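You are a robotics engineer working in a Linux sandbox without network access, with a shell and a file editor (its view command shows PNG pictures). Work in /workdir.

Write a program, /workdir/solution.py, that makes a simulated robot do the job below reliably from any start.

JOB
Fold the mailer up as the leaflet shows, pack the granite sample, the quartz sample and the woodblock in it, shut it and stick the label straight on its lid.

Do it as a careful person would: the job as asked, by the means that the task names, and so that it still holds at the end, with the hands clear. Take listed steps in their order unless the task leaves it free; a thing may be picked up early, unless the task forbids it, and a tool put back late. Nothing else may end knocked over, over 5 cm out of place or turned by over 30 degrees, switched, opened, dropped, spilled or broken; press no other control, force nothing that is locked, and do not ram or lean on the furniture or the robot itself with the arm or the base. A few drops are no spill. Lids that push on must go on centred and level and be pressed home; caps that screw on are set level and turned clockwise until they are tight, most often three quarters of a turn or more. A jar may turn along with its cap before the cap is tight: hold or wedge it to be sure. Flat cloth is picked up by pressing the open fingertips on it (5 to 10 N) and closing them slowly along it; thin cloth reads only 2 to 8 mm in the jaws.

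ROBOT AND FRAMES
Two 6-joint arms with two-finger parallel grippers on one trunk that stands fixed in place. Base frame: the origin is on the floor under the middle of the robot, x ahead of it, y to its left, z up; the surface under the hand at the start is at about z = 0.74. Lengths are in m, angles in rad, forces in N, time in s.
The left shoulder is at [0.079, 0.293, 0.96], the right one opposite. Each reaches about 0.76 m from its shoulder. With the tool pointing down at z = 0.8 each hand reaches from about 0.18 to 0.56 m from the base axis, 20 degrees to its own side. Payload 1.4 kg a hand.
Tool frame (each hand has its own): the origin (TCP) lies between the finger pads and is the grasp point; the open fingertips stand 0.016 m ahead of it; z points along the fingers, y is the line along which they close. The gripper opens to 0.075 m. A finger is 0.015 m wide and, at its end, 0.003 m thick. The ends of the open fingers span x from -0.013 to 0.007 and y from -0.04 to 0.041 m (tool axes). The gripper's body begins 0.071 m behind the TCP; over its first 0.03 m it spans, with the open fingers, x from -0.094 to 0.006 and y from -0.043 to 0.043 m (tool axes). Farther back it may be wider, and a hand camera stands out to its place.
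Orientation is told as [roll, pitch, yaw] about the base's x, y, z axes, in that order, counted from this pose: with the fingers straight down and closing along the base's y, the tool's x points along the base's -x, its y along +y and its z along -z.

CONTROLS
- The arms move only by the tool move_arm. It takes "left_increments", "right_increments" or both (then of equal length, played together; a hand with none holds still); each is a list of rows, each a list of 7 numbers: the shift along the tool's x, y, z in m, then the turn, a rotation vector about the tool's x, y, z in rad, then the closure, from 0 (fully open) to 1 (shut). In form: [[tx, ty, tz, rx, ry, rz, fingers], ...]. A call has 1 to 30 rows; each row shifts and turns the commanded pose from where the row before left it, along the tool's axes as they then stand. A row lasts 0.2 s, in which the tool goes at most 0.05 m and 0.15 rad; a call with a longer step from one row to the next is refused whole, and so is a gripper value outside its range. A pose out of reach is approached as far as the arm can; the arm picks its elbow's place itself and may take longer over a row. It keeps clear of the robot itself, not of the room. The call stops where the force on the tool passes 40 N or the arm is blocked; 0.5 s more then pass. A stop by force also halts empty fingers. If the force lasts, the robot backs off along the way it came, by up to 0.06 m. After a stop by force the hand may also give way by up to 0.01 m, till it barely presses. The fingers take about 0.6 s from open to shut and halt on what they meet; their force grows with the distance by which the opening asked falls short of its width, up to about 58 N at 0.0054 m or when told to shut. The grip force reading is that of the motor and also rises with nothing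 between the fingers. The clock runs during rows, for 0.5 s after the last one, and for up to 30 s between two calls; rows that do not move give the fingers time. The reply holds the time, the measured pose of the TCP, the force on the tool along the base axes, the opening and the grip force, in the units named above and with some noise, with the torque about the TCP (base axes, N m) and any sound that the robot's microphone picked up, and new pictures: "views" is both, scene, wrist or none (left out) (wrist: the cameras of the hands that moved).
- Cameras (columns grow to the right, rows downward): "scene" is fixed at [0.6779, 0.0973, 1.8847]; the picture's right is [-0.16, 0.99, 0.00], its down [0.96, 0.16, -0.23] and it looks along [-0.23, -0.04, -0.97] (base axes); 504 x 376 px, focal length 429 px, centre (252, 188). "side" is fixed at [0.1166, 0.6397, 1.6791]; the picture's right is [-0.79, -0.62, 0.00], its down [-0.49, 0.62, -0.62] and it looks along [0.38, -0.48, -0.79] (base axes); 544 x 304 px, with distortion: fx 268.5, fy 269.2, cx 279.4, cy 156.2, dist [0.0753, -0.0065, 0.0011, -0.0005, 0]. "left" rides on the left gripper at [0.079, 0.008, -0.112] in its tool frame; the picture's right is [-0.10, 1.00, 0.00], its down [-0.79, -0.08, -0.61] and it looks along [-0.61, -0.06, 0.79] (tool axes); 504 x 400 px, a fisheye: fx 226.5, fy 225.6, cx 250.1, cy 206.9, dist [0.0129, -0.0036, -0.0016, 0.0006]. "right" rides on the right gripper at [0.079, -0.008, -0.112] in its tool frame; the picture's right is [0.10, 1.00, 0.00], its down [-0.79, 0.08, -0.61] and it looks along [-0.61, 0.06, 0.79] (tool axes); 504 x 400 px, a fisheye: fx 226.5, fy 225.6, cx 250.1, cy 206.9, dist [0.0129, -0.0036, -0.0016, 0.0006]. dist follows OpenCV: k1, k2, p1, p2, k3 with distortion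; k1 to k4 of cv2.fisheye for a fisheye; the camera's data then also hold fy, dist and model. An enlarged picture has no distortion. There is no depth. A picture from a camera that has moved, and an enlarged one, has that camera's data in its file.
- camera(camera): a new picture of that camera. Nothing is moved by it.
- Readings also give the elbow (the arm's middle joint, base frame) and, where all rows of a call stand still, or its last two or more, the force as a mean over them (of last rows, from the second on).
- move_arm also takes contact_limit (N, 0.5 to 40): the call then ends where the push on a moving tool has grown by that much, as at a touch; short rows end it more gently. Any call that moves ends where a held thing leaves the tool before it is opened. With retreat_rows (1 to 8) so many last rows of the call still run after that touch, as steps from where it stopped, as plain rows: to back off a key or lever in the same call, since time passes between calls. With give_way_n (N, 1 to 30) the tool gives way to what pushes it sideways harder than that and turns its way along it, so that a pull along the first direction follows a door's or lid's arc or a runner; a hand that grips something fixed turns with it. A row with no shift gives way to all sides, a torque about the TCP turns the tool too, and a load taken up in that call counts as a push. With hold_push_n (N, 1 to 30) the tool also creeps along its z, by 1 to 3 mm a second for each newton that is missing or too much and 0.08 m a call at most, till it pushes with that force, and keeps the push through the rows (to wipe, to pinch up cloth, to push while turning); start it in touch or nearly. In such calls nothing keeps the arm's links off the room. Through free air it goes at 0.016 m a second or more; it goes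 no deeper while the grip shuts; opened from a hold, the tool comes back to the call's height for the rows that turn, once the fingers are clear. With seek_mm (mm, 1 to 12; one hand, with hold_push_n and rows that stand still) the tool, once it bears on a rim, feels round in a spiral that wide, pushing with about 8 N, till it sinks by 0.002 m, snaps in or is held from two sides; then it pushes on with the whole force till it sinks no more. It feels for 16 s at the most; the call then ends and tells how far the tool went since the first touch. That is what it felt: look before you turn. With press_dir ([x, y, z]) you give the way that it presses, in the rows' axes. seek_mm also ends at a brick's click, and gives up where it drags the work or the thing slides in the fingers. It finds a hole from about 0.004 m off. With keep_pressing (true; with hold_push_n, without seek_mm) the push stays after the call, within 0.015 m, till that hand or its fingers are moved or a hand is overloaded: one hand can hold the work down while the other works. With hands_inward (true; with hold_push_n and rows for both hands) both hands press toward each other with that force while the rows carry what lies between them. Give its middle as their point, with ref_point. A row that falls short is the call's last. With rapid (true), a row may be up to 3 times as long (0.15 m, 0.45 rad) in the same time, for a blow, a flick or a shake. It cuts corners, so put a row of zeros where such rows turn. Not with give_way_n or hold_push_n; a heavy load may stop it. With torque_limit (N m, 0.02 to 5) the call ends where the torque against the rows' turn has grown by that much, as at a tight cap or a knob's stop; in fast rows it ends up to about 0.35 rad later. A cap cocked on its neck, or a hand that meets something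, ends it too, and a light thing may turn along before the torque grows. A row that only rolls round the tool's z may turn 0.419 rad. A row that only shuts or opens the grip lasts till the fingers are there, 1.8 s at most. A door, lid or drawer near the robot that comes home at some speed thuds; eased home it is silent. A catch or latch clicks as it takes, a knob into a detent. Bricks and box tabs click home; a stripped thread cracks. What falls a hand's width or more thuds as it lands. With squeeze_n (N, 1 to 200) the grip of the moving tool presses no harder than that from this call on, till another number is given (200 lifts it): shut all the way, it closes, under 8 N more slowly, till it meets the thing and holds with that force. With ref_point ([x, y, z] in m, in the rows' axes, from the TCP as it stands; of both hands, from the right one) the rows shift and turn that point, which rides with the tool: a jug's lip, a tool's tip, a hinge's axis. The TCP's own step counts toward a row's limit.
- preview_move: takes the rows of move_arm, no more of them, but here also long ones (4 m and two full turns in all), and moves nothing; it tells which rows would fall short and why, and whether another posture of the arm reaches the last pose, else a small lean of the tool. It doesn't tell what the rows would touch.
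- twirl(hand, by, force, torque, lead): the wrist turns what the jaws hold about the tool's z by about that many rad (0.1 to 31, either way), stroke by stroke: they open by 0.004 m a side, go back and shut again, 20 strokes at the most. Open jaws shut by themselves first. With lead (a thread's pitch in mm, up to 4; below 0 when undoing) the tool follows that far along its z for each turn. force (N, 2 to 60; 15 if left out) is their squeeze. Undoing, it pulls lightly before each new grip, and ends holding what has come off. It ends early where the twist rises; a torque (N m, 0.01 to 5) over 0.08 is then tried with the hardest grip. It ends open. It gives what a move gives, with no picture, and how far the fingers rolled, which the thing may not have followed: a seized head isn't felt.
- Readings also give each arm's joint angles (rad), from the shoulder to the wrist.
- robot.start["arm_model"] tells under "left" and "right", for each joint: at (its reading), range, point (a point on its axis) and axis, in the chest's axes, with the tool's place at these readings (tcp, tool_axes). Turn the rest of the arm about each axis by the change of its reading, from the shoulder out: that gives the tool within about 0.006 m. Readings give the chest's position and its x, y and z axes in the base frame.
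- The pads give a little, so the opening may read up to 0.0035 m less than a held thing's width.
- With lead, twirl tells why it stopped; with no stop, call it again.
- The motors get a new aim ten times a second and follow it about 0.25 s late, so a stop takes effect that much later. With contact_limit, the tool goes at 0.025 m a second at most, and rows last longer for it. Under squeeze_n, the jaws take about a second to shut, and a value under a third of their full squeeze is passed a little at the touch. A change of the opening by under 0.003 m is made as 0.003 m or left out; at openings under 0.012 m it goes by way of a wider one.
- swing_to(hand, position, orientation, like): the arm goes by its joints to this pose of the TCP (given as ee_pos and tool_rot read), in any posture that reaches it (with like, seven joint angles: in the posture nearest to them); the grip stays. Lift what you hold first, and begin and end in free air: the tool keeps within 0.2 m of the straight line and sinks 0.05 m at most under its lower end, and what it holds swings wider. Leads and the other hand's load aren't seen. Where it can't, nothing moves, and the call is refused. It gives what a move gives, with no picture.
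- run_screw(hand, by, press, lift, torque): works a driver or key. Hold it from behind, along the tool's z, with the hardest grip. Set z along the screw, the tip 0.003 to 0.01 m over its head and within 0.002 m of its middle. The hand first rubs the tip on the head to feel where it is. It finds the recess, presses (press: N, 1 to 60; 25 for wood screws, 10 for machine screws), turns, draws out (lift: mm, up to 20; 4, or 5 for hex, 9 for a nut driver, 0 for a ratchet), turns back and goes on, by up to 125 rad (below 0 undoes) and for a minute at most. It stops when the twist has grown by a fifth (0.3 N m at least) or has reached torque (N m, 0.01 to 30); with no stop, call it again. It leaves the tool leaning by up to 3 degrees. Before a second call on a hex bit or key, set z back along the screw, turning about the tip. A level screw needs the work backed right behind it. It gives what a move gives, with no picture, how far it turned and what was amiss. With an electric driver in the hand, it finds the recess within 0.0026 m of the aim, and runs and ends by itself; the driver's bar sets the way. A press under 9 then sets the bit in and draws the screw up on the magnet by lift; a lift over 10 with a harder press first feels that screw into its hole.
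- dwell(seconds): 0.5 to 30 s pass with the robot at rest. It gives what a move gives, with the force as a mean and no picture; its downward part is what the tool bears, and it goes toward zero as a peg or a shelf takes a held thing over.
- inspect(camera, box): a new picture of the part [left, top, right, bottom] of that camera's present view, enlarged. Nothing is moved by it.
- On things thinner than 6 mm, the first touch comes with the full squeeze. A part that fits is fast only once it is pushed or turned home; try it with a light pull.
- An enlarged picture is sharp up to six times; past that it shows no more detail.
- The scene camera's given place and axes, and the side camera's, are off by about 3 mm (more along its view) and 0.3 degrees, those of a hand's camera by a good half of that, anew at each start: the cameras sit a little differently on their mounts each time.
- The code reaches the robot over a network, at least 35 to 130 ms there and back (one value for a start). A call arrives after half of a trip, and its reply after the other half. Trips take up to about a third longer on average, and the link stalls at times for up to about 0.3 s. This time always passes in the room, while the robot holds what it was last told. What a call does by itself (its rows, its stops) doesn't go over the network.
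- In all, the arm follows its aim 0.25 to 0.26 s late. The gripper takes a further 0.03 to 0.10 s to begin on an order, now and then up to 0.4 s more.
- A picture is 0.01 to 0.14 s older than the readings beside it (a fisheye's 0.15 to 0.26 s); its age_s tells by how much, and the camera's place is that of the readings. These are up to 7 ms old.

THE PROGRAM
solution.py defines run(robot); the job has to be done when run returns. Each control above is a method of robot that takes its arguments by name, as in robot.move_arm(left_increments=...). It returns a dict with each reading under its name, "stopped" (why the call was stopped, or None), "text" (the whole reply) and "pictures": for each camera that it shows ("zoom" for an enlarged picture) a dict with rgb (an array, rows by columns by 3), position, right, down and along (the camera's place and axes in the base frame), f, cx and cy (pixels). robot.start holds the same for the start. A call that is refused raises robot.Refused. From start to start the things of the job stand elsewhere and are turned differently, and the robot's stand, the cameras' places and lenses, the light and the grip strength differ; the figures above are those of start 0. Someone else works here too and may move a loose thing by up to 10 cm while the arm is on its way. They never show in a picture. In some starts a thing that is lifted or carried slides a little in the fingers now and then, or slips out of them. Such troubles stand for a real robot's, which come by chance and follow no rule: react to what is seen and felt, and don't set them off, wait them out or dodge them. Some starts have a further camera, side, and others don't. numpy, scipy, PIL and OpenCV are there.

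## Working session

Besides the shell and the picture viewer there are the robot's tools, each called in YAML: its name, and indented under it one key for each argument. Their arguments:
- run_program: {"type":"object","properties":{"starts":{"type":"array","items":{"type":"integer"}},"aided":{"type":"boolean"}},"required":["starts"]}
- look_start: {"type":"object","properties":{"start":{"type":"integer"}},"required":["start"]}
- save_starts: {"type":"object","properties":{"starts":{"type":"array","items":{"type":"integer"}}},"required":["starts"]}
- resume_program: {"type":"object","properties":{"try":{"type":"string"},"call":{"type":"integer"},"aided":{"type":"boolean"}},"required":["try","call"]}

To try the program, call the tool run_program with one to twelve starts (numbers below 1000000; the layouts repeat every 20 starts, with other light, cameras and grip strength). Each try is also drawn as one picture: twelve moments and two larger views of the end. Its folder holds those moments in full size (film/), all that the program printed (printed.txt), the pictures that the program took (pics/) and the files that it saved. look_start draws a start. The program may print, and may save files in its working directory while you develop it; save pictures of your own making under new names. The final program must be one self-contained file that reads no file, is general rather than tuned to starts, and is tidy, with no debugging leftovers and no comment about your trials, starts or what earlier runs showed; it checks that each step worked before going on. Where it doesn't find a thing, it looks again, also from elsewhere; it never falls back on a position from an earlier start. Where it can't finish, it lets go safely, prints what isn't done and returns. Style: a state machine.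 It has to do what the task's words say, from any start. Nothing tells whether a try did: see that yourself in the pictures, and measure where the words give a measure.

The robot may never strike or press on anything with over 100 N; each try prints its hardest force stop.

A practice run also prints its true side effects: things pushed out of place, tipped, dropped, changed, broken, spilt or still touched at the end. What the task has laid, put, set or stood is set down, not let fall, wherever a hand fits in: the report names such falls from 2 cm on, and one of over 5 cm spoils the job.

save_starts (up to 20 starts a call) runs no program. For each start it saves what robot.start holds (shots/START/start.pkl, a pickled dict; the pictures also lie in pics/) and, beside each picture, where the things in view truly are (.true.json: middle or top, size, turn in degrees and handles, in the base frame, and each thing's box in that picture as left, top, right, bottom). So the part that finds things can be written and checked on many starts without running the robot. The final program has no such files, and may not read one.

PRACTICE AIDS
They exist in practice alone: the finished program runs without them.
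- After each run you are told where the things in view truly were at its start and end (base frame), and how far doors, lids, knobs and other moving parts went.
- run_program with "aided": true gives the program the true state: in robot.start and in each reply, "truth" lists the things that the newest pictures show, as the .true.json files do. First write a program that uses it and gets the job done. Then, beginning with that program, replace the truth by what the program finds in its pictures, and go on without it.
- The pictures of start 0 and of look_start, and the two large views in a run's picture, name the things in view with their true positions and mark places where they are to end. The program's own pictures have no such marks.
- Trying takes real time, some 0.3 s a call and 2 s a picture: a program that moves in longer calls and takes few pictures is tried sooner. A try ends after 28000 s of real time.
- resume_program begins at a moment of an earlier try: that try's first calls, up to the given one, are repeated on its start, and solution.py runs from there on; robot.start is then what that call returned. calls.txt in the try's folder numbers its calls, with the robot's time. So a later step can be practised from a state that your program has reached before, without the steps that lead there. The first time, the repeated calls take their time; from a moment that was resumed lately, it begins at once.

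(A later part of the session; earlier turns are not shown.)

```bash
cd /workdir; cat src/h_fold.py
```

```text
class Folding(Arranging):
    """The states that make a tray of the blank."""

    def hold(self, u, v, push, pose):
        """The helper presses the floor down with its shut fingertips."""
        z = CARD + 6 * cos_sin(pose[1])[1]
        self.work(helper=land(u, v, z, push, over=self.aim_of(OTHER[self.hand])[2], tool=pose, gap=0, pad=0))
        self.note("hold")

    def pry(self, flap, inward, onward, top, pose=None, spin=0.0):
        """Lifts a flat panel's edge by the friction of an open finger's pad, far enough for a crease to keep some.

        With `spin` the hand, held as `pose`, turns along by that share of the panel's angle."""
        reach, outside = flap.length, flap.at(0, flap.length + 11)
        way = [dict(at=(*outside[:2], 14)), dict(at=(*outside[:2], -1), pace=4), dict(push=(0, 0, -4), rows=2),
               dict(at=flap.at(0, reach + 5, 1.5), push=(0, 0, -2), rows=2),
               dict(at=flap.at(0, reach, 1.5), push=flap.push(0, 4, -2), rows=3),
               dict(push=flap.push(0, inward, -2), rows=3)]
        for a in sweep(0, top, 3)[1:]:
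            way.append(dict(at=flap.at(a, reach - 6 * spin * (a / top) ** 2) - (0, 0, 1.5),
                            push=flap.push(a, inward, onward * min(1, 0.3 + a / 13))))
            if spin:
                way[-1]["tool"] = rot(EX, -math.radians(spin * a)) @ tool(*pose)
        self.work(way, rest=2)
        self.note("pried")
        self.work([dict(push=(0, 0, 0), rows=2), dict(at=flap.at(top, reach + 14), rows=2)], rest=2)

    def fold_over(self, flap, angle, poses, depth, need, last, stiff=False):
        """Takes a free edge onto the pad of an open finger, `depth` above its tip, and lays the panel over to `last`.

        The hand goes from the first of its two poses to the second; `need` is the push that the crease takes.
        A `stiff` panel is pushed harder where it hangs back, and held down for a while."""
        def finger(a, force):
            return dict(at=flap.at(a, reach - 11, 1.5), push=flap.push(a, 0, force), tool=blend(a, (30, 90), poses), gap=26)

        reach, under = flap.length, hand_up(poses[0]) * depth
        edge, beside = flap.at(angle, reach), flap.at(0, reach + 9)
        gaps = self.arms[self.hand].aim["gap"] / MM, 26
        way = [dict(at=(*beside[:2], edge[2] + 12)), dict(at=(*beside[:2], edge[2] - under[2]), pace=6),
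               dict(at=edge - under, tool=poses[0], push=flap.push(angle, 2, 0), pace=5), dict(rows=2)]
        for a in sweep(angle, max(angle, 50), 5)[1:]:
            load = need * min(1, (a - angle) / 15)
            way.append(dict(at=flap.at(a, reach) - under, push=flap.push(a, 2 + 0.6 * load, load),
                            tool=blend(a, (30, 90), poses), gap=np.interp(a, (20, 60), gaps)))
        self.work(way)
        self.note("caught")
        self.work([finger(a, 1.2 * need) for a in sweep(60, 112 if stiff else last, 9)], rest=2)
        if stiff:
            force = 1.2 * need
            for a in (112, 120, 120, 126, 126, 126, 126):
                if (self.aim_of(self.hand) - self.place_of(self.hand)) @ flap.along(a + 90) < 5:
                    break
                force = min(force + 2.5, 12)
                self.work([dict(finger(a, force), rows=3)], [dict(push=(0, -0.4 * force, -19), rows=3)], rest=5)
                self.note("forced")
            self.work([finger(a, 7.5) for a in sweep(126, last, 8)], [dict(push=(0, 0, -19), rows=3)], rest=2)
            self.rig.wait(15)
        self.note("folded")
        way = [dict(at=flap.at(a, reach - 11, 1.5), push=(0, 0, 0), gap=np.interp(a, (80, 120), (45, 26)))
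               for a in sweep(last, 70, 16)]
        self.work(way + [dict(at=(*flap.at(70, reach - 11)[:2], reach + 32))], rest=2)

    def front_overhangs(self):
        return self.mailer.at(80, -122, 0)[0] < self.edge - 0.003

    def raise_front(self, top=36, heading=106, lean=26, inward=5.5, rub=0.6):
        """The front wall is too stiff to be pried up. Its ear is not, and lets a pad slide in as far as the wall's corner."""
        ear, spot, pose = "right front ear", (10, -5), (-52, 28, -26)
        self.hand, self.in_work = "right", ("front", ear)
        if self.front_overhangs() or self.angle("front") > 25:
            return "front_wall"
        self.work([dict(at=(166, -80, 100), tool=(-18, 8, 8), pad=-1, gap=40)], [dict(at=(*spot, 100), tool=pose, gap=0, pad=0)])
        self.work([dict(at=(166, -80, 50))], [dict(at=(*spot, 40))], rest=2)
        self.observe(self.hand)
        if self.angle("front") > 6:
            self.work([dict(at=(166, -80, 100))])
            return "front_wall"
        self.hold(*spot, 19, pose)
        for push in (4, 5):
            if self.angle(ear) < 8:
                self.pry(Flap((99.8, -80, 1.5), (1, 0, 0), 55.2), push, 0.9, top)
                self.observe(self.hand, {ear: (12, 0, 25)})
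        self.require(ear, 7)
        self.work([dict(at=(160, -100, 70)), dict(at=(124, -133, 45), tool=(heading, 2, -lean), pad=1, gap=70)], rest=2)
        self.observe(self.hand, {ear: self.angle(ear)})
        self.work([dict(at=(124, -129, 14)), dict(at=(124, -129, -1), pace=4), dict(push=(0, 0, -2), rows=2), dict(push=(0, 0, -0.5))], rest=1)
        z = self.place_of(self.hand)[2]
        self.work([dict(at=(124, -118, z), push=(0, 2.5, 0), pace=3), dict(rows=2)]
                  + [dict(at=(u, -118, z + 0.5), push=(-rub * n, n, 0.35 * n), pace=4) for u, n in ((116, 3), (108, 4.2), (100, inward))], rest=2)
        self.note("zipped")
        wall, under = Flap((self.place_of(self.hand)[0], -59, 1.5), (0, -1, 0), 63), hand_up((92, 2, -lean)) * 6
        self.work([dict(at=wall.at(a, 63) - under, push=wall.push(a, 4.5, min(3.5, a / 4)) - (2, 0, 0), rows=1 + (a < 8))
                   for a in sweep(7, 42, 5)], rest=1)
        self.note("lifted")
        self.work([dict(at=wall.at(20, 63) - under, push=(0, 0, 0), rows=4), dict(at=wall.at(20, 76) - under, rows=2),
                   dict(at=(80, -133, 40), tool=(92, 2, -19), gap=75)], self.lift_off("left", 40), rest=2)
        self.observe(self.hand, {"front": (15, 0), ear: self.angle(ear)})
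        self.require("front", 5)
        return "front_wall"

    def front_wall(self):
        """The front wall is taken from below and bent well over, so that it stands by itself."""
        ear, wall, poses = "right front ear", Flap((80, -59, 1.5), (0, -1, 0), 63), [(92, 2, -19), (90, 35, -18)]
        self.hand, self.in_work = "right", ("front",)
        if self.aim_of("right")[2] > 60:
            self.work([dict(at=(80, -133, 100), tool=poses[0], pad=1, gap=75)], [dict(at=(37, 30, 100), tool=(-52, 28, -26), gap=0, pad=0)])
            self.work([dict(at=(80, -133, 40 + self.angle("front") / 2))], [dict(at=(37, 30, 40))], rest=2)
            self.observe(self.hand)
        self.hold(37, 30, 19, (-52, 28, -26))
        depth = 15 if self.front_overhangs() else min(15, wall.at(self.angle("front"), 63)[2] - 3)
        self.fold_over(wall, self.angle("front"), poses, depth, 3.5, 148, stiff=True)
        self.observe(self.hand, {"front": (88, 55, 15), ear: (-8, 10)})
        self.work(helper=self.lift_off("left"))
        self.require("front", 72)
        return "ears"

    def ears(self):
        """Folds the two ears of one side."""
        self.hand = "right" if self.mailer.angles["right back ear"] < 65 else "left"
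        self.work([dict(at=(150, -70, 100), tool=(-30, 25, 10), gap=0, pad=0)],
                  [dict(at=(-60, 25, 110), tool=(-95, 38, 0), gap=0, pad=0)], rest=2)
        self.observe(self.hand, {"front": self.angle("front")})
        self.hold(-60, 25, 18, (-95, 38, 0))
        for part, fold in (("front ear", self.front_ear), ("back ear", self.back_ear)):
            self.in_work = (f"{self.hand} {part}",)
            if self.angle(part) < 65:
                fold()
                self.require(*self.in_work, 65)
        if self.hand == "left":
            self.nudge_front()
        self.work(self.lift_off(self.hand), self.lift_off(OTHER[self.hand]))
        return "ears" if self.hand == "right" else "sides"

    def front_ear(self):
        """The shut fingertips swing the ear round, low down so that the soft wall is hardly pushed."""
        name, wall = self.hand + " front ear", Flap((99.8, -59, 1.5), (0, -1, 0), 63)
        angle = self.mailer.angles["front"]
        flap = Flap(wall.at(angle, 17), (1, 0, 0), 55, wall.along(angle + 90))

        def finger(a, behind=3.5):
            return dict(at=flap.at(a, 42, behind), tool=blend(a, (0, 156), [(-62, 30, 24), (58, 20, 24)]))

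        first = finger(0, 16)
        way = [dict(first, at=first["at"] + (0, 0, 70)), first]
        self.work(way + [dict(finger(a), push=flap.push(a, 0, 1.3)) for a in sweep(0, 156, 12)], rest=3)
        self.note("ear folded")
        way = [dict(finger(a), push=(0, 0, 0)) for a in sweep(156, 65, 24)]
        self.work(way + [dict(at=finger(65)["at"] + (10, 0, 75))], rest=2)
        self.observe(self.hand, {name: (82, 30), "front": angle})

    def nudge_front(self):
        """Folding its ears leaves the front wall leaning out; it is held upright for a while."""
        self.work([dict(at=(60, -92, 95), tool=(35, 20, 0), gap=0, pad=0), dict(at=(60, -92, 45)),
                   dict(at=(60, -70, 45), push=(0, 1.2, 0), pace=4)], rest=2)
        self.note("nudged")
        self.rig.wait(10)
        self.work([dict(at=(60, -90, 45), push=(0, 0, 0), pace=4), dict(at=(60, -90, 90)), dict(at=(130, -70, 100))], rest=2)
        self.observe(self.hand, {"front": 86})

    def back_ear(self):
        name, flap = self.hand + " back ear", Flap((99.8, 85, 1.5), (1, 0, 0), 55.2)
        self.work([dict(at=(166, 85, 90), tool=(-15, 17, 8), pad=-1, gap=50), dict(at=(166, 85, 50))], rest=2)
        self.observe(self.hand)
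        for inward in (4, 6):
            if self.angle(name) < 7:
                self.pry(flap, inward, 0.9, 42)
                self.observe(self.hand, {name: (16, 0)})
        self.require(name, 7)
        self.fold_over(flap, self.angle(name), [(0, 27, 20), (0, 27, 8)], min(15, flap.at(self.angle(name), 55)[2] - 3), 0.9, 158)
        self.observe(self.hand, {name: (84, 16)})

    def sides(self):
        """Bends one side half way up."""
        self.hand = "right" if self.mailer.angles["right outer"] < 28 else "left"
        self.in_work = outer, top = self.hand + " outer", self.hand + " top"
        flap, pose = Flap((103.3, 0, 1.5), (1, 0, 0), 131.2), (-18, 8, 8)

        def bend():
            return self.angle("top") + self.angle("inner")

        def edge():
            return self.side_point(self.angle("outer"), bend(), 68) - flap.crease

        self.work([dict(at=(245, 0, 140), tool=pose, pad=-1, gap=70)], [dict(at=(-50, 8, 140), tool=(-35, 20, -8), gap=0, pad=0)])
        self.work([dict(at=(245, 0, 50 + edge()[2]))], rest=2)
        self.observe(self.hand)
        self.hold(-50, 8, 16, (-35, 20, -8))
        for inward in (5, 6):
            if edge()[2] < 6:
                self.pry(flap, inward, 0.75, 42, pose, 0.8)
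                self.observe(self.hand, {outer: 4, top: (18, 0)})
        u, _, z = edge()
        if z < 6:
            raise Trouble(f"the {self.hand} side does not come up")
        self.fold_over(Flap(flap.crease, flap.out, math.hypot(u, z) - 1), math.degrees(math.atan2(z, u)),
                       [(0, 24, 25), (0, 24, 14)], min(15, z - 1.5), 0.7, 102 + bend() / 2)
        self.observe(self.hand, {outer: (45, 5), top: self.angle("top")})
        self.work(helper=self.lift_off(OTHER[self.hand], 140))
        self.require(outer, 28)
        return "sides" if self.hand == "right" else "to_last_place"

    @staticmethod
    def side_point(outer, bend, radius, behind=0.0, v=0.0):
        """A place on a side's inner wall, for the outer wall's angle and the bend at its top."""
        crease = Flap((103.3, v, 1.5), (1, 0, 0), 63).at(outer, 63)
        strip = Flap(crease, (1, 0, 0), 6.9).at(outer + min(bend, 90), 6.9)
        return Flap(strip, (1, 0, 0), 61.3).at(outer + bend, radius - 6.9, behind)

    def back_wall(self):
        self.hand = "right"
        wall = Flap((99.8, 59, 1.5), (0, 1, 0), 63)

        def grip(angle, force=0.0):
            tilt, splay = np.interp(angle, (0, 85), (14, 45)), np.interp(angle, (0, 25, 60, 90), (7, 12, 12, 2))
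            lean = splay * cos_sin(angle)[0] / cos_sin(tilt)[0]
            pose = splay * cos_sin(angle)[1] - lean * cos_sin(tilt)[1], tilt, lean
            return dict(at=wall.at(angle, 45, -44) - 5 * hand_up(pose) + (0.75 * splay, 0, 0), tool=pose,
                        push=wall.push(angle + 44, 0, force))

        first = grip(0)
        self.work([dict(first, at=first["at"] + (0, -20, 70), gap=34, pad=0)],
                  [dict(at=(45, -15, 130), tool=(-10, 24, -26), gap=0, pad=0)], rest=2)
        self.observe(self.hand, {"right back ear": self.mailer.angles["right back ear"]})
        self.hold(45, -15, 20, (-10, 24, -26))
        self.work([dict(first, pace=12)])
        self.work([dict(gap=0, rows=5)], rest=2, squeeze_n=2)
        self.note("gripped")
        force, marks = 6.5, (0, 30, 55, 75, 92, 92, 92)
        for begin, end in zip(marks, marks[1:]):
            way = [grip(a, force) for a in sweep(begin, end, 5)]
            self.work(way, [dict(push=(0, -0.7 * point["push"][1], -20)) for point in way], rest=1)
            self.note("cranked")
            lag = (way[-1]["at"] - self.place_of(self.hand)) @ wall.along(end + 134)
            if end > 90 and lag < 5:
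                break
            force = min(force + 0.2 * lag, 12)
        else:
            raise Trouble("the back wall does not stand up")
        self.work([dict(push=(0, 0, -9), rows=4)], [dict(push=(0, 0, -20), rows=4)], rest=2)
        self.note("pressed")
        self.mailer = self.mailer.folded({"back": 90})
        self.work(helper=[dict(push=(0, 0, 0)), dict(at=(25, -28, 70)), dict(at=(-30, -50, 140))])
        self.note("held", ("right", "left", "side"))
        return "first_side"

    def roll(self):
        """Stands a side up and rolls its inner wall in, until the tabs sit in the floor's slots."""
        outer, top, v = self.hand + " outer", self.hand + " top", -12
        self.work([dict(at=(190, v, 150), tool=(14, 28, 0), pad=1, gap=24)], rest=2)
        self.observe(self.hand, {outer: self.mailer.angles[outer]})
        first, bend = self.mailer.angles[outer], self.mailer.angles[top] + self.mailer.angles[self.hand + " inner"]
        beside = self.side_point(first, bend, 71, 0, v)[0] + 24
        way = [dict(at=(beside, v, 150)), dict(at=(beside, v, self.side_point(first, bend, 46)[2]))]
        way += [dict(at=self.side_point(a, bend, 52, 5, v), push=(-1, 0, 0), gap=np.interp(a, (55, 85), (24, 70)))
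                for a in sweep(first, 90, 8)]
        self.work(way, rest=1)
        self.note("stood")

        def finger(b):
            at, (c, s) = self.side_point(90, b, np.interp(b, (85, 135), (49, 58)), 3, v), cos_sin(b)
            return dict(at=at, gap=min(75, np.interp(b, (125, 160), (125, 112)) - at[0]), push=(-1.6 * c, 0, -1.6 * s),
                        tool=(np.interp(b, (120, 160), (14, 0)), 28, np.interp(b, (50, 85, 115, 160), (0, -9, -9, 0))))

        self.work([finger(b) for b in sweep(bend, 172, 6)] + [dict(at=(98, v, 22), pad=0, gap=22, push=(0, 0, 0), rows=3)], rest=1)
        self.note("rolled")
        clicks = self.rig.clicks
        self.work([dict(at=(99, v, 20), gap=14, push=(0, 0, -3)), dict(rows=2), dict(at=(99, v, 17), gap=8.3, push=(0, 0, -6)),
                   dict(at=(99, v, 14), rows=3), dict(at=(99, v, 11), push=(0, 0, -13), rows=3)], rest=2)
        self.note("pinched")
        u = self.place_of(self.hand)[0]
        self.work([dict(gap=12), dict(rows=2), dict(gap=30, push=(0, 0, 0), rows=2), dict(at=(u, -20, 88))])
        self.press_on(self.hand, (u - 2.5, -14, 70), 15, (12, 32, 0))
        self.note("seated")
        if self.rig.clicks == clicks:
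            raise Trouble(f"the {self.hand} side's tabs do not click home")
        self.mailer = self.mailer.folded({outer: 90, top: 85, self.hand + " inner": 95})

    def first_side(self):
        self.hand = "left"
        self.roll()
        self.work([dict(push=(0, 0, -12))], [dict(push=(0, 0, 0), rows=2)])
        self.work(helper=[dict(gap=34, rows=3), dict(at=(-99.8, -30, 150))])
        self.note("released", ("right", "side"))
        return "second_side"

    def second_side(self):
        self.hand = "right"
        self.roll()
        self.work(self.lift_off("right"), self.lift_off("left"), rest=2)
        return "pack"
```

```bash
cd /workdir; cat src/g_x_arrange.py
```

```text
STRAIGHT = -math.pi / 2
RIM = RIM_PLACE[::7] * MM


def room_taken(marks, widths):
    """Points (m) all over the room that the hands take low beside the mailer, which is so wide (mm) at these v."""
    return np.array([(u, v) for v in sweep(marks[0], marks[-1], 10)
                     for u in np.linspace(-1, 1, 17) * np.interp(v, marks, widths)]) * MM


ROOM_TO_BEND = room_taken((-140, -50, -40, 75, 80, 160), (215, 205, 283, 307, 212, 219))
ROOM_TO_FOLD = room_taken((-140, -50, -40, 20, 30, 140), (145, 145, 235, 235, 150, 150))
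ROOM_TO_PRY = room_taken((-30, 30), (262, 262))


def laid_out(points, mailer):
    return mailer.p[:2] + points @ mailer.R[:2, :2].T


def hub_of(mailer):
    """The pose of the flat blank's middle."""
    return np.r_[mailer.at(0, 47, 0)[:2], mailer.yaw]


def around_hub(hub, angles=None):
    return Mailer.lying(*(hub[:2] - rot(EZ, hub[2])[:2, 1] * 47 * MM), hub[2], angles)


class Arranging(Bench):
    """The states that find everything and bring the blank to where it can be folded. Each returns the next one's name."""

    def survey(self):
        self.mailer = search_blank(self.look_over()[0])
        if self.mailer is None:
            raise Trouble("the blank is not to be seen")
        return "calibrate"

    def calibrate(self):
        scene, shots = self.look_over(self.mailer.at(0, 47, 0), 0.33)[1], []
        for hand, s in SIDE.items():
            x, y, _ = self.mailer.at(0, 47, 0) - SHOULDER[hand]
            bearing = np.clip(-s * math.degrees(math.atan2(y, x)), 0, 42)
            for swing, heading, tilt, lean, far, z in (
                    (-10, -40, 10, 0, 0.32, 0.84), (0, -15, 30, -20, 0.46, 0.81), (5, 15, 10, 18, 0.38, 0.80),
                    (-10, 60, 30, 0, 0.41, 0.81), (16, 60, 8, -15, 0.35, 0.80), (0, 10, 20, 0, 0.33, 0.84)):
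                out = np.array(cos_sin(-s * (bearing + swing))) * min(far, math.hypot(x, y) + 0.04)
                pose = tool(-s * (bearing + swing + heading), tilt, -s * lean)
                self.rig.go({hand: [dict(at=np.r_[SHOULDER[hand][:2] + out, z], tool=pose, gap=0.0)]}, rest=2)
                shots.append((hand, *self.rig.snap(hand)))
            self.park(hand)
        self.mailer, used = self.rig.calibrate(shots, scene, self.mailer)
        if used < 3:
            raise Trouble("the hand cameras do not find the blank")
        self.edge, before = near_edge(self.rig.place_scene(self.rig.scene)), self.mailer
        self.observe()
        if misplacement(self.mailer, before) > 1.5:
            raise Trouble("the blank has been moved meanwhile")
        return "plan"

    def look_over(self, around=None, half=0.3):
        """The scene with both arms swung aside, and an enlarged part of it if a place is given."""
        self.park(*SIDE)
        self.rig.go({hand: [dict(at=np.array([0.12, 0.52 * s, 0.93]), tool=tool(72 * s))] for hand, s in SIDE.items()}, rest=1)
        views = [self.rig.overview()] + ([] if around is None else [self.rig.overview(around, half)])
        self.park(*SIDE)
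        return views

    def take_stock(self):
        """Finds the feeder, the samples that are still outside, and the free part of the table."""
        view = self.look_over()[0]
        label = search_label(view)
        if label is None:
            raise Trouble("the label is not to be seen")
        self.label = fit_label(view, label)[0]
        self.feeder = feeder_boxes(self.label)
        evidence = strangeness(view, self.mailer, self.feeder)
        self.blocks = search_blocks(view, evidence, self.edge, len(self.berths))
        if len(self.blocks) < len(self.berths):
            raise Trouble("a sample is not to be seen")
        taken = bulky(table_map(view, evidence, LOW, HIGH, CELL))
        taken[:round((self.edge + 0.05 - LOW[0]) / CELL)] = False
        taken[:round((0.1 - LOW[0]) / CELL)] = True
        self.taken = taken
        self.ground = Ground(taken, [box.corners for box in self.feeder])

    def best_place(self, points, xs, ys, turns=(0,)):
        """The mailer's pose nearest to the handiest one at which these points stay clear of everything fixed."""
        def cost(x, y, turn):
            room = self.ground.room(laid_out(points, Mailer.lying(x, y, STRAIGHT + turn))).min()
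            return 30 * max(0.02 - room, 0) + abs(y - 0.05) + 2 * abs(x - xs[0]) + 0.5 * abs(turn)

        x, y, turn = min(itertools.product(xs, ys, turns), key=lambda pose: cost(*pose))
        return Mailer.lying(x, y, STRAIGHT + turn)

    def route(self, goal):
        """The poses, one for each stroke, by which the blank gets to the goal clear of everything fixed."""
        start, end, options = hub_of(self.mailer), hub_of(goal), []
        for turn in wrap(end[2] - start[2]) + np.array([0, -2, 2]) * math.pi:
            if abs(turn) < 4.2:
                last = np.r_[end[:2], start[2] + turn]
                options += [[start, last]] + [
                    [start, *(np.array([x, y, start[2] + share * turn]) for share in shares), last]
                    for x in np.arange(self.edge + 0.14, 0.51, 0.02) for y in np.arange(-0.1, 0.26, 0.02)
                    for shares in ((0,), (0.5,), (1,), (0, 1))]

        def strokes(legs):
            return np.concatenate([legs[:1]] + [np.linspace(a, b, 1 + math.ceil(max(
                abs(b[2] - a[2]) / 0.56, np.linalg.norm(b[:2] - a[:2]) / 0.13, 0.1)))[1:] for a, b in zip(legs, legs[1:])])

        def cost(hubs):
            fine = np.linspace(hubs[:-1], hubs[1:], 6)[1:].reshape(-1, 3)
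            spots = (fine[:, 0] + 1j * fine[:, 1])[:, None] + np.exp(1j * fine[:, 2:]) * ((RIM - (0, 47 * MM)) @ (1, 1j))
            room = self.ground.room(np.stack([spots.real, spots.imag], -1)).min(1)
            overhang = np.maximum(self.edge - 0.05 - spots.real.min(1), 0)
            return (10 * np.maximum(0.02 - room, 0) + overhang).sum() + 0.1 * len(hubs) + np.abs(np.diff(hubs[:, :2], axis=0)).sum()

        return [around_hub(hub) for hub in min(map(strokes, options), key=cost)[1:]]

    def plan(self):
        """Chooses where the walls and ears are bent, where all the rest is done, and the way there."""
        self.observe()
        self.take_stock()
        lanes = np.arange(0, 0.095, 0.01)
        self.last_place = self.best_place(np.r_[RIM, ROOM_TO_FOLD], [0.395], lanes)
        depths = [self.edge + 0.11 if 0.11 < x - self.edge < 0.14 else x for x in (0.395, 0.382, 0.37)]
        self.middle_place = self.best_place(np.r_[RIM, ROOM_TO_BEND], depths, np.arange(0, 0.165, 0.01), (0, -0.07, -0.14))
        if self.middle_place.p[1] <= lanes[-1] and abs(self.middle_place.yaw - STRAIGHT) < 0.01 and self.middle_place.p[0] > 0.38:
            self.last_place = self.middle_place
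        self.strokes = self.route(self.middle_place)
        passed = [self.mailer, *self.strokes, self.last_place]
        outlines = [laid_out(RIM, around_hub(hub_of(a) + t * np.r_[hub_of(b)[:2] - hub_of(a)[:2], wrap(b.yaw - a.yaw)]))
                    for a, b in zip(passed, passed[1:]) for t in np.linspace(0, 1, 7)]
        self.zone = Ground(np.zeros_like(self.taken), outlines + [laid_out(ROOM_TO_PRY, self.middle_place)])
        return "clear"

    def clear(self):
        """Slides one sample out of the blank's and the hands' way."""
        in_way = [b for b in self.blocks if self.zone.room(Box(b, BLOCK).corners).min() < 0.006]
        _, block, goal = max((self.better_place(block, self.zone) for block in in_way), key=merit_of, default=(0, None, None))
        if goal is None:
            return "to_middle"
        self.drag(block, goal)
        self.take_stock()
        return "clear"

    def in_the_way(self, block, tray=None):
        """The table and all that stands on it, but for this block."""
        boxes = [Box((0.6, 0, 0), (0.9, 2, 0.1), TABLE - 0.115), *self.feeder] + [Box(b, BLOCK) for b in self.others(block)]
        if tray:
            boxes += [Box((*tray.p[:2], tray.yaw), (0.21, 0.124, 0.068)),
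                      Box((*tray.at(0, 59, 0)[:2], tray.yaw), (0.296, 0.024, 0.176), TABLE + 0.062)]
        return boxes

    def others(self, block):
        return [b for b in self.blocks if np.linalg.norm(b[:2] - block[:2]) > 0.03]

    @staticmethod
    def hand_for(block):
        return "left" if block[1] > 0.05 else "right"

    def grasp_for(self, block, boxes):
        """The best way to take a block by its long sides: its merit, the heading and the tilt."""
        arm, options = self.arms[self.hand_for(block)], []
        for heading in math.degrees(block[2]) + np.array([0, 180]):
            for tilt in (30, 37):
                aims = [dict(at=np.r_[block[:2], TABLE + z], tool=tool(heading, tilt), pad=0, gap=0.07) for z in (0.007, 0.05, 0.1)]
                options.append((min(0.02, *(arm.leeway(aim, boxes) for aim in aims)) - tilt * 1e-4, heading, tilt))
        return max(options)

    def better_place(self, block, zone=None):
        """Where a block can be slid to so that it is out of the zone and easy to take: merit, the block, the place."""
        panels = [p + RIM_PLACE[RIM_PANEL == n] @ R[:, :2].T * MM for n, (R, p) in enumerate(self.mailer.frames().values())]
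        ground = Ground(self.taken, [box.corners for box in self.feeder] + [Box(b, BLOCK).corners for b in self.others(block)]
                        + [points for points in panels if points[:, 2].min() < TABLE + 0.03])
        rim, boxes = Box(block, BLOCK).corners[::2], self.in_the_way(block, self.last_place)
        rim = np.r_[rim, (rim + rim[[1, 3, 0, 2]]) / 2]
        best = (-np.inf, block, None)
        for bearing, far in itertools.product(range(0, 360, 15), np.arange(0.03, 0.25, 0.03)):
            shift = np.array([*cos_sin(bearing), 0]) * far
            room = ground.room(rim + np.outer(np.linspace(0, 1, 9), shift)[:, None]).min(1)
            free = min(room[-1] - 0.012, (rim + shift)[:, 0].min() - self.edge - 0.012, room.min() - min(room[0] - 0.003, 0.008),
                       zone.room(rim + shift).min() - 0.018 if zone else 1)
            if free >= 0 and 0.2 < np.linalg.norm((block + shift - SHOULDER[self.hand_for(block)])[:2]) < 0.56:
                merit = max(self.grasp_for(block + shift, boxes)[0], -0.03) - 0.04 * far + 0.2 * min(room[-1], 0.04)
                best = max(best, (merit, block, block + shift), key=merit_of)
        return best

    def hover(self, hand, spot, height, pose, gap):
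        arm = self.arms[hand]
        self.rig.go({hand: [dict(at=np.r_[arm.aim["at"][:2], max(arm.aim["at"][2], TABLE + 0.11)], push=NO_PUSH),
                            dict(at=np.r_[spot[:2], TABLE + 0.11], tool=pose, gap=gap, pad=0),
                            dict(at=np.r_[spot[:2], TABLE + height])]}, rest=2)

    def sight_block(self, hand, block):
        """The block as the hand's camera finds it from above."""
        view = self.rig.look(hand)
        seen, clearness = fit_box(view, strangeness(view, self.mailer, self.feeder), block, BLOCK)
        if clearness < 0.5 or np.linalg.norm(seen[:2] - block[:2]) > 0.025:
            raise Trouble("the sample no longer lies where it was")
        return seen

    def drag(self, block, goal):
        """Slides a block with the fingertips pressed on its top."""
        hand, boxes = self.hand_for(block), self.in_the_way(block, self.mailer if self.mailer.angles["back"] > 45 else None)
        spots = [np.r_[p[:2], TABLE + z] for p in np.linspace(block, goal, 4) for z in (0.02, 0.1)]
        x, y, _ = (block + goal) / 2 - SHOULDER[hand]

        def merit(swing, tilt):
            pose = tool(math.degrees(math.atan2(y, x)) + swing, tilt)
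            room = min(self.arms[hand].leeway(dict(at=at, tool=pose, pad=0, gap=0), boxes) for at in spots)
            return min(room, 0.02) - 1e-4 * tilt - 3e-5 * abs(swing)

        swing, tilt = max(itertools.product((0, -30, 30, -60, 60), (8, 18, 27, 35, 42)), key=lambda pose: merit(*pose))
        self.hover(hand, block, 0.05, tool(math.degrees(math.atan2(y, x)) + swing, tilt), 0.0)
        start = self.sight_block(hand, block)
        count = math.ceil(np.linalg.norm(goal[:2] - start[:2]) / 0.01)
        self.slide({hand: np.linspace(*(np.r_[p[:2], TABLE + BLOCK[2] + 0.002] for p in (start, goal)), count + 1)})

    def slide(self, paths, press=5.0):
        """Sets fingertips down at the starts of their paths and draws them along; what they lag is made up for."""
        self.rig.go({hand: [dict(at=path[0] + 0.014 * EZ)] for hand, path in paths.items()}, rest=2)
        ways = {}
        for hand, path in paths.items():
            miss = (self.arms[hand].tip - self.arms[hand].aim["at"]) * (1, 1, 0)
            ways[hand] = [dict(at=path[0] - miss, pace=0.004), dict(push=-press * EZ, rows=2)]
            for before, at in zip(path, path[1:]):
                step = at - before
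                ways[hand].append(dict(at=at, push=0.55 * press * step / (np.linalg.norm(step) + 0.002) - press * EZ))
        for _ in range(3):
            going = self.rig.move(ways, rest=1)
            short = {hand: (path[-1] - self.arms[hand].tip) * (1, 1, 0) for hand, path in paths.items()}
            if not going or max(map(np.linalg.norm, short.values())) < 0.004:
                break
            ways = {hand: [dict(at=self.arms[hand].aim["at"] + 1.3 * short[hand], rows=2)] for hand in paths}
        self.note("slid")
        self.rig.go({hand: [dict(at=np.r_[self.arms[hand].tip[:2], path[-1][2]], push=NO_PUSH, rows=2),
                            dict(at=np.r_[self.arms[hand].tip[:2], TABLE + 0.1])] for hand, path in paths.items()}, rest=1)

    def stroke_grips(self, poses):
        """For each hand, the path of a spot on the mailer through these poses and the tool's axes for pressing on it."""
        spots = [(62, 5)]
        if self.mailer.angles["right outer"] < 20:
            spots += [(140, 20), (70, 90), (65, 190), (0, 200)]
        if self.mailer.angles["front"] < 5:
            spots += [(70, -90), (0, -85)]
        paths = [np.array([pose.at(s * u, v, CARD + 1) for pose in poses]) for u, v in spots for s in (-1, 1)]
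        options = {hand: [] for hand in SIDE}
        raised = [points[points[:, 2] > TABLE + 0.02] for points in (
            pose.carried(np.r_[FACE_PANEL, RIM_PANEL], np.r_[FACE_PLACE, RIM_PLACE])[0] for pose in (poses[0], poses[-1]))]
        stances = list(itertools.product((15, 45, 75), (0,))) + [(0, 15), (20, 15)]
        for (hand, arm), path, (inward, lean) in itertools.product(self.arms.items(), paths, stances):
            far = np.linalg.norm((path - SHOULDER[hand])[:, :2], axis=1).max()
            pose = tool(-inward * SIDE[hand], np.interp(far, (0.36, 0.6), (5, 38)), -lean * SIDE[hand])
            aims = [dict(at=at, tool=pose, pad=0, gap=0) for at in path[[0, len(path) // 2, -1]]]
            room = min(0.02, path[:, 0].min() - self.edge - 0.01, *(arm.leeway(aim, self.feeder) for aim in aims))
            bulks = [arm.bulk(aim) for aim in aims]
            for points, (centres, radii) in zip(raised, bulks[::2]):
                room = (cdist(points, centres) - radii - 0.01).min(initial=room)
            options[hand].append((room - 3e-5 * (inward + 3 * lean) - 0.01 * far, path, pose, bulks))

        def merit(left, right):
            apart = min((cdist(a, b) - ra[:, None] - rb).min() for (a, ra), (b, rb) in zip(left[3], right[3]))
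            span = np.linalg.norm(left[1][0] - right[1][0])
            return min(left[0], right[0], 0.5 * (apart - 0.03), 0.3 * (span - 0.1)) + 0.2 * (left[0] + right[0])

        best = [sorted(found, key=merit_of)[-14:] for found in options.values()]
        return {hand: grip[1:3] for hand, grip in zip(SIDE, max(itertools.product(*best), key=lambda pair: merit(*pair)))}

    def stroke(self, goal):
        """Slides and turns the mailer to a pose close by, with a fingertip of each hand pressed on it.

        The fingertips creep on the card, so they go somewhat farther than the mailer is to."""
        start = hub_of(self.mailer)
        step = np.r_[1.17 * (hub_of(goal) - start)[:2], 1.3 * wrap(goal.yaw - self.mailer.yaw)]
        count = math.ceil(max(abs(step[2]) / 0.05, np.linalg.norm(step[:2]) / 0.01, 3))
        poses = [around_hub(hub, self.mailer.angles) for hub in np.linspace(start, start + step, count + 1)]
        grips, ways = self.stroke_grips(poses), {}
        for hand, (path, pose) in grips.items():
            at = self.arms[hand].aim["at"]
            height = max(at[2], TABLE + 0.1)
            ways[hand] = [dict(at=np.r_[at[:2], height]), dict(at=np.r_[path[0][:2], height], gap=0.0, pad=0, tool=pose)]
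        self.rig.go(ways, rest=2)
        self.observe("right")
        if misplacement(self.mailer, poses[0]) < 2.5:
            self.slide({hand: path for hand, (path, _) in grips.items()}, 11)
            self.mailer = goal.folded(self.mailer.angles)
            self.observe("right")

    def place(self, goal, leeway=1.0):
        """Strokes the mailer to a pose, to within so many times 8 mm and 3 degrees."""
        for _ in range(5):
            if misplacement(self.mailer, goal) < leeway:
                return
            self.stroke(goal)
        if misplacement(self.mailer, goal) > 2.4 * leeway:
            raise Trouble("the mailer does not slide to its place")

    def to_middle(self):
        for goal in self.strokes[:-1]:
            self.place(goal, 4)
        self.place(self.middle_place)
        self.station = self.middle_place
        return "raise_front"

    def to_last_place(self):
        self.station = self.last_place
        self.place(self.station)
        return "back_wall"
```

```bash
cd /workdir; cat src/i_pack.py src/j_lid.py src/k_label.py src/l_run.py
```

```text
class Packing(Folding):
    """The states that put the samples into the tray."""

    def pick(self, hand, block):
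        """Takes a block up from the table. Returns the hand's tilt and how high above the table its tips were."""
        arm, boxes = self.arms[hand], self.in_the_way(block, self.mailer)
        self.hover(hand, block, 0.045, tool(*self.grasp_for(block, boxes)[1:]), OPEN)
        block = self.sight_block(hand, block)
        _, heading, tilt = self.grasp_for(block, boxes)
        miss = arm.tip - arm.aim["at"]
        self.rig.go({hand: [dict(at=np.r_[block[:2], TABLE + 0.04] - miss, tool=tool(heading, tilt)),
                            dict(at=np.r_[block[:2], TABLE + 0.008] - miss, pace=0.008), dict(rows=1),
                            dict(gap=0.03, rows=4)]}, rest=2, squeeze_n=200)
        self.note("gripped")
        if not 0.035 < arm.width < 0.044:
            raise Trouble("the sample is not in the jaws")
        return tilt, (arm.tip[2] - TABLE) / MM

    def stow(self, berth, tilt, height):
        """Sets the held block down on the tray's floor."""
        arm, lean = self.arms[self.hand], -7 * np.sign(berth)
        weight = (0, 0, 1.0)
        self.rig.go({self.hand: [dict(at=np.r_[arm.tip[:2], TABLE + 0.1], pace=0.02, push=EZ)]}, carrying=True)
        self.work([dict(at=(215, -20, 100), tool=(0, tilt, 0), push=weight, pace=22),
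                   dict(at=(berth, -8, 100), tool=(0, tilt, lean), pace=22)], rest=2, carrying=True)
        self.observe(self.hand)
        self.work([dict(at=(berth, 2, 45), pace=15)], rest=2, carrying=True)
        spot = np.array([berth, 2, CARD + height]) - (self.place_of(self.hand) - self.aim_of(self.hand)) * (1, 1, 0)
        self.work([dict(at=spot, pace=6), dict(push=(0, 0, -2), rows=2)], rest=1, carrying=True)
        self.note("set down")
        self.work([dict(gap=47, push=(0, 0, 0), rows=2), dict(rows=2), dict(at=(*spot[:2], 30), pace=10), dict(at=(berth, -10, 110)), dict(at=(190, -40, 130))])
        self.note("stowed")

    def pack(self):
        """Packs one sample, the one that is easiest to take."""
        self.take_stock()
        merits = [self.grasp_for(block, self.in_the_way(block, self.mailer))[0] for block in self.blocks]
        block = self.blocks[np.argmax(merits)]
        self.hand = self.hand_for(block)
        if max(merits) < 0.003:
            _, block, goal = max(map(self.better_place, self.blocks), key=merit_of)
            if goal is None:
                raise Trouble("there is no room to take a sample")
            self.drag(block, goal)
            return "pack"
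        berth = self.berths[0 if self.hand == "left" else -1]
        self.stow(berth * -SIDE[self.hand], *self.pick(self.hand, block))
        self.berths.remove(berth)
        return "pack" if self.berths else "wings"


class Closing(Packing):
    """The states that bend the lid's flaps and shut it."""

    def steady(self):
        """The helper presses on the top of its side wall, leaning well away from the lid."""
        self.work(helper=[dict(at=(-103, -25, 120), tool=(-10, 36, -28), gap=0, pad=0)], rest=2)
        self.observe(OTHER[self.hand])
        self.press_on(OTHER[self.hand], (-101, -25, 69), 16, (-10, 36, -28))
        self.note("hold")

    def wing(self):
        """The shut fingertips come from the side and swing the wing round until it nearly meets the lid."""
        def finger(a, behind=3.0, force=1.7):
            flap = Flap((92, 59 - 6 * cos_sin(a)[0] * bool(force), 120), (1, 0, 0), 54.5, (0, -1, 0))
            return dict(at=flap.at(a, 41, behind + np.interp(a, (0, 70), (5, 0))), push=flap.push(a, 0, force),
                        tool=blend(a, (0, 60, 110, 165), [(0, 4, 60), (0, 12, 58), (0, 40, 45), (0, 58, 20)]))

        first = finger(0, 22, 0)
        self.work([dict(first, at=first["at"] + (45, -30, 10), gap=0, pad=0), dict(at=first["at"] + (45, 0, 0)), first])
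        for begin, end in ((0, 45), (54, 99), (108, 162)):
            self.work([finger(a) for a in sweep(begin, end, 9)], rest=1)
            self.note("wing")
        self.rig.wait(8)
        self.work([finger(a, force=0) for a in sweep(162, 75, 22)] + [dict(at=(140, -10, 130))], rest=2)
        self.note("wing bent", (self.hand, "side"))
        self.mailer = self.mailer.folded({self.hand + " wing": 90})

    def wings(self):
        for self.hand in ("left", "right"):
            self.steady()
            self.wing()
            if self.hand == "left":
                self.work(helper=self.lift_off("right", 120))
        return "tuck"

    @staticmethod
    def tuck_flap(lid, u=0.0):
        """The tuck flap for a lid shut by so many degrees; its angle counts from upright."""
        crease = Flap((u, 59, 64.5), (0, 0, 1), 114.4, (0, -1, 0)).at(lid, 114.4)
        return Flap(crease, (0, 0, 1), 57.6, (0, -1, 0))

    def tuck(self):
        """The tuck flap is taken by its corner and cranked over."""
        self.hand = "right"

        def grip(angle, out=0.0, force=0.0):
            lid = np.interp(angle, (0, 40, 105), (0, 0, -27))
            pose = rot(EY, -math.radians(lid + angle)) @ tool(90, 48)
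            at = self.tuck_flap(lid, 46).at(lid + angle, 32) - out * rot(EZ, math.pi / 2) @ pose[:, 2]
            return dict(at=at, tool=pose, push=(0, force * (1.2 - lid / 20), 0))

        self.work([dict(at=(170, 20, 200), tool=(60, 45, 0)), dict(grip(0, 60), gap=70, pad=0), dict(grip(0), pace=15), dict(gap=0, rows=4)],
                  rest=2, squeeze_n=200)
        self.note("gripped", (self.hand, "side"))
        for begin, end in ((0, 78), (84, 105)):
            self.work([grip(a, force=1) for a in sweep(begin, end, 6)], rest=1)
            self.note("cranked", (self.hand, "side"))
        self.work([grip(a) for a in sweep(105, 52, 8)] + [dict(gap=30, rows=3), grip(52, 60)], rest=1)
        self.note("tuck bent", (self.hand, "side"))
        self.observe(self.hand, {"lid": -5, "tuck": 54})
        return "shut"

    def shut(self):
        """One fingertip keeps the tuck flap bent in while the other draws the lid down, and then presses it home."""
        self.hand = "right"
        cover = Flap((40, 59, 64.5), (0, 0, 1), 114.4, (0, -1, 0))

        def jaws(lid, tuck, spare=0.0, closing=0.0):
            flap, swing = self.tuck_flap(lid, 40), np.interp(lid, (5, 60), (-4, 28))
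            radius = np.interp(lid, (10, 50, 70), (45, 42, 32))
            depth, aside = radius * np.array(cos_sin(180 + swing - lid - tuck))
            gap = aside + max(depth, 0) * math.tan(math.radians(max(lid - swing, 0))) + 3
            push = flap.push(lid + tuck, 0, np.interp(tuck, (50, 95), (0, 2.6))) + cover.push(lid, 0, closing)
            return dict(at=flap.at(lid + tuck, radius, 1.5) + (0, 0, 3), tool=rot(EY, -math.radians(swing)) @ tool(90, 42),
                        gap=min(gap + spare, 75), pad=1, push=push, rows=3)

        lid, tuck = self.mailer.angles["lid"], self.mailer.angles["tuck"]
        first = jaws(lid, tuck, 26)
        self.work([dict(at=(130, -10, 235), tool=(70, 45, 0)), dict(first, at=first["at"] + (0, 0, 25))],
                  self.lift_off("left", 100) + [dict(at=(-170, -30, 130))], rest=1)
        self.note("over", (self.hand, "side"))
        self.work([first, jaws(lid + 3, 70, 22, -0.5), jaws(lid + 5, 85, 20, -0.7), jaws(lid + 5, 100, 18, -0.7), jaws(lid + 5, 114, 16, -0.3)], rest=1)
        self.note("pushed", (self.hand, "side"))
        closing = 2.6
        for lid in (lid + 9, 17, 26, 35, 44, 52, 59, 65, 70):
            self.work([jaws(lid, np.interp(lid, (35, 52, 62, 72), (109, 113, 113, 108)), 0, closing)], rest=1)
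            self.note("pushed %d %.1f" % (lid, closing), (self.hand, "side") if lid in (35, 59, 70) else None)
            closing = np.clip(closing + 0.09 * (self.aim_of(self.hand) - self.place_of(self.hand)) @ cover.along(lid + 70), 1, 6)
        self.work([dict(at=cover.at(75, 88, 4.5), tool=rot(EY, -0.2) @ tool(90, 40), pad=-1, gap=44, push=(0, -1, -3), rows=3),
                   dict(at=cover.at(81, 93, 4.5), tool=(90, 36, 0), gap=50, rows=3)], rest=1)
        self.note("opened", (self.hand, "side"))
        self.work([dict(at=cover.at(90, 95, 3), pace=5, push=(0, 0, -4)), dict(push=(0, 0, -8), rows=2)], rest=2)
        self.note("pressed", (self.hand, "side"))
        self.work(self.lift_off("right", 130), rest=2)
        self.mailer = self.mailer.folded({"lid": 91, "tuck": 88})
        self.note("shut", ("right", "side", "scene"))
        return "take_label"


LABEL_BERTH = 22
PINCHED = 14


def pincers(heading, pitch, spin):
    """The tool pointing so many degrees below level, jaws one above the other, and turned by `spin` in their plane."""
    return tool(heading, 90 - pitch) @ rot(EZ, -math.pi / 2) @ rot(EY, math.radians(spin))


class Labelling(Closing):
    """The states that take the label and stick it on."""

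    def label_grip(self, label):
        """The pitch at the feeder, the spin and the pitch over the lid that leave the arm most room."""
        arm, ahead = self.arms["right"], ahead_of(label)
        edge = np.r_[label[:2], LABEL_LEVEL] - 0.04 * ahead
        boxes = [Box((0.6, 0, 0), (1, 2, 0.2), TABLE - 0.2), feeder_boxes(label + 0.012 * ahead)[0]]

        def room(places, heading, spin):
            return max((min(0.02, *(arm.leeway(dict(at=at, tool=pincers(heading, pitch, spin), pad=1, gap=0.02), boxes)
                                    for at in places)) - 2e-4 * pitch, pitch) for pitch in range(25, 61, 5))

        options = []
        for spin in range(-30, 31, 10):
            taking = room([edge + 0.014 * (ahead - EZ), edge - 0.012 * (ahead + EZ), edge + 0.05 * EZ], math.degrees(label[2]), spin)
            laying = room([self.mailer.at(LABEL_BERTH, v, z) for v, z in ((-10, 115), (-25, 68), (-55, 72))],
                          math.degrees(self.mailer.yaw) + 90, spin)
            options.append((min(taking[0], laying[0]) + 0.3 * (taking[0] + laying[0]) - 1e-4 * abs(spin), taking[1], spin, laying[1]))
        return max(options)[1:]

    def take_label(self):
        self.hand = "right"
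        self.take_stock()
        arm, (label, clearness) = self.arms["right"], fit_label(self.look_over(np.r_[self.label[:2], LABEL_LEVEL], 0.11)[1], self.label)
        pitch, self.spin, self.pitch = self.label_grip(label)
        ahead = ahead_of(label)
        edge = np.r_[label[:2], LABEL_LEVEL] - 0.04 * ahead
        below = PINCHED * math.tan(math.radians(pitch)) + 2
        pose = pincers(math.degrees(label[2]), pitch, self.spin)

        def place(depth, height):
            return edge + (depth * ahead + height * EZ) * MM

        gap = min((below + 12) / cos_sin(pitch)[0], 70)
        self.rig.go({"right": [dict(at=place(-12, 50), tool=pose, gap=gap * MM, pad=1), dict(at=place(-12, -below), pace=0.012)]}, rest=2)
        self.note("before %s %s %s" % (pitch, self.spin, self.pitch), ("right", "label"))
        edge -= arm.tip - arm.aim["at"]
        self.rig.go({"right": [dict(at=place(PINCHED, -below), pace=0.005)]}, rest=2)
        self.note("under", ("right", "label"))
        self.rig.go({"right": [dict(at=place(PINCHED - 1, 0), gap=0.0, rows=8)]}, rest=3, squeeze_n=200)
        self.note("pinched", ("right", "label"))
        self.rig.go({"right": [dict(at=place(PINCHED + 2, 20), pace=0.005)]}, rest=1)
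        self.note("peeling", ("right", "label"))
        self.rig.go({"right": [dict(at=place(PINCHED + 14, 50), pace=0.006), dict(at=place(PINCHED + 14, 85), pace=0.01)]}, rest=2)
        self.note("peeled", ("right", "label"))
        return "lay_label"

    def lay_label(self):
        self.hand = "right"
        free, pose = 80 - PINCHED, pincers(0, self.pitch, self.spin)

        def tips(angle, above=0.0):
            c, s = cos_sin(angle)
            return np.array([LABEL_BERTH, 42 - free * c, 66 + free * s + above])

        self.work([dict(at=tips(self.pitch, 50), tool=pose, pace=15), dict(at=tips(self.pitch, 15), pace=10)], rest=2)
        self.observe("right")
        self.note("over", ("right", "side", "scene"))
        miss = self.place_of("right") - self.aim_of("right")
        self.work([dict(at=tips(self.pitch, 0) - miss, pace=4), dict(at=tips(self.pitch - 12) - miss, pace=4)], rest=2)
        self.note("touched", ("right", "side"))
        self.work([dict(at=tips(a) - miss) for a in sweep(self.pitch - 12, 5, 3)], rest=2)
        self.note("laid", ("right", "side", "scene"))
        self.work(helper=[dict(at=(-40, 25, 130), tool=(-78, 31, -18), gap=0, pad=0)])
        self.press_on("left", (LABEL_BERTH, 24, 68), 6, (-78, 31, -18))
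        self.note("held", ("right", "left", "side"))
        self.work([dict(gap=8, rows=3)], rest=1)
        self.note("opened", ("right", "side"))
        self.work([dict(at=tips(5) - miss + (0, -30, 0), pace=4)], rest=1)
        self.note("withdrawn", ("right", "side"))
        self.work([dict(at=(90, -60, 130))], self.lift_off("left", 100), rest=1)
        return "rub"

    def rub(self):
        """The label is rubbed down in three strokes, from the end that already sticks."""
        self.hand, pose = "right", (20, 38, 0)
        self.work([dict(at=(70, -10, 120), tool=pose, gap=0, pad=0)], [dict(at=(-72, 0, 100), tool=(-30, 30, -25))])
        self.press_on("left", (-72, 0, 67), 16, (-30, 30, -25))
        for u in LABEL_BERTH + np.array([0, 19, -17]):
            self.press_on("right", (u, 42, 69), 3, pose)
            u, v, z = self.aim_of("right")
            self.work([dict(push=(0, -1.5, -3)), dict(at=(u, v - 97, z - 1), pace=7)], [dict(push=(0, 2.5, -16))], rest=1)
            self.note("rubbed")
            self.work(self.lift_off("right", 88), [dict(push=(0, 0, -16))])
        self.park(*SIDE)
        self.note("end", ("side", "scene"))
        return None


ATTEMPTS = 3
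FALL_BACK = {"calibrate": "survey", "clear": "plan", "to_middle": "plan", "front_wall": "raise_front", "first_side": "back_wall"}


class Job(Labelling):
    """The state machine. Each state is a method that returns the next one's name, or raises Trouble."""

    def run(self, state="survey"):
        failures = Counter()
        while state:
            try:
                state = self.step(state)
            except Trouble as trouble:
                failures[state] += 1
                print(f"{state}: {trouble}")
                self.recover()
                if failures[state] == ATTEMPTS:
                    print(f"Not done: the job stops at the step {state}.")
                    return
                state = FALL_BACK.get(state, state)

    def step(self, state):
        following = getattr(self, state)()
        self.in_work = self.doubtful = ()
        return following

    def recover(self):
        """Lets go, takes the hands away and looks at what has become of the mailer."""
        for _ in range(ATTEMPTS):
            try:
                self.rig.move({hand: [dict(push=NO_PUSH, gap=max(arm.aim["gap"], min(arm.width + 0.015, OPEN)), rows=4)]
                               for hand, arm in self.arms.items()}, squeeze_n=200)
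                self.rig.move({hand: [dict(at=np.r_[arm.tip[:2], max(arm.tip[2], TABLE + 0.14)], pace=0.012)]
                               for hand, arm in self.arms.items()})
                self.park(*SIDE)
                self.doubtful = self.in_work
                if self.mailer:
                    self.observe()
                if self.station and self.angle("back") < 10 and misplacement(self.mailer, self.station) > 2:
                    self.place(self.station)
                return
            except Trouble as trouble:
                print(f"letting go: {trouble}")


def run(robot):
    Job(robot).run()
```

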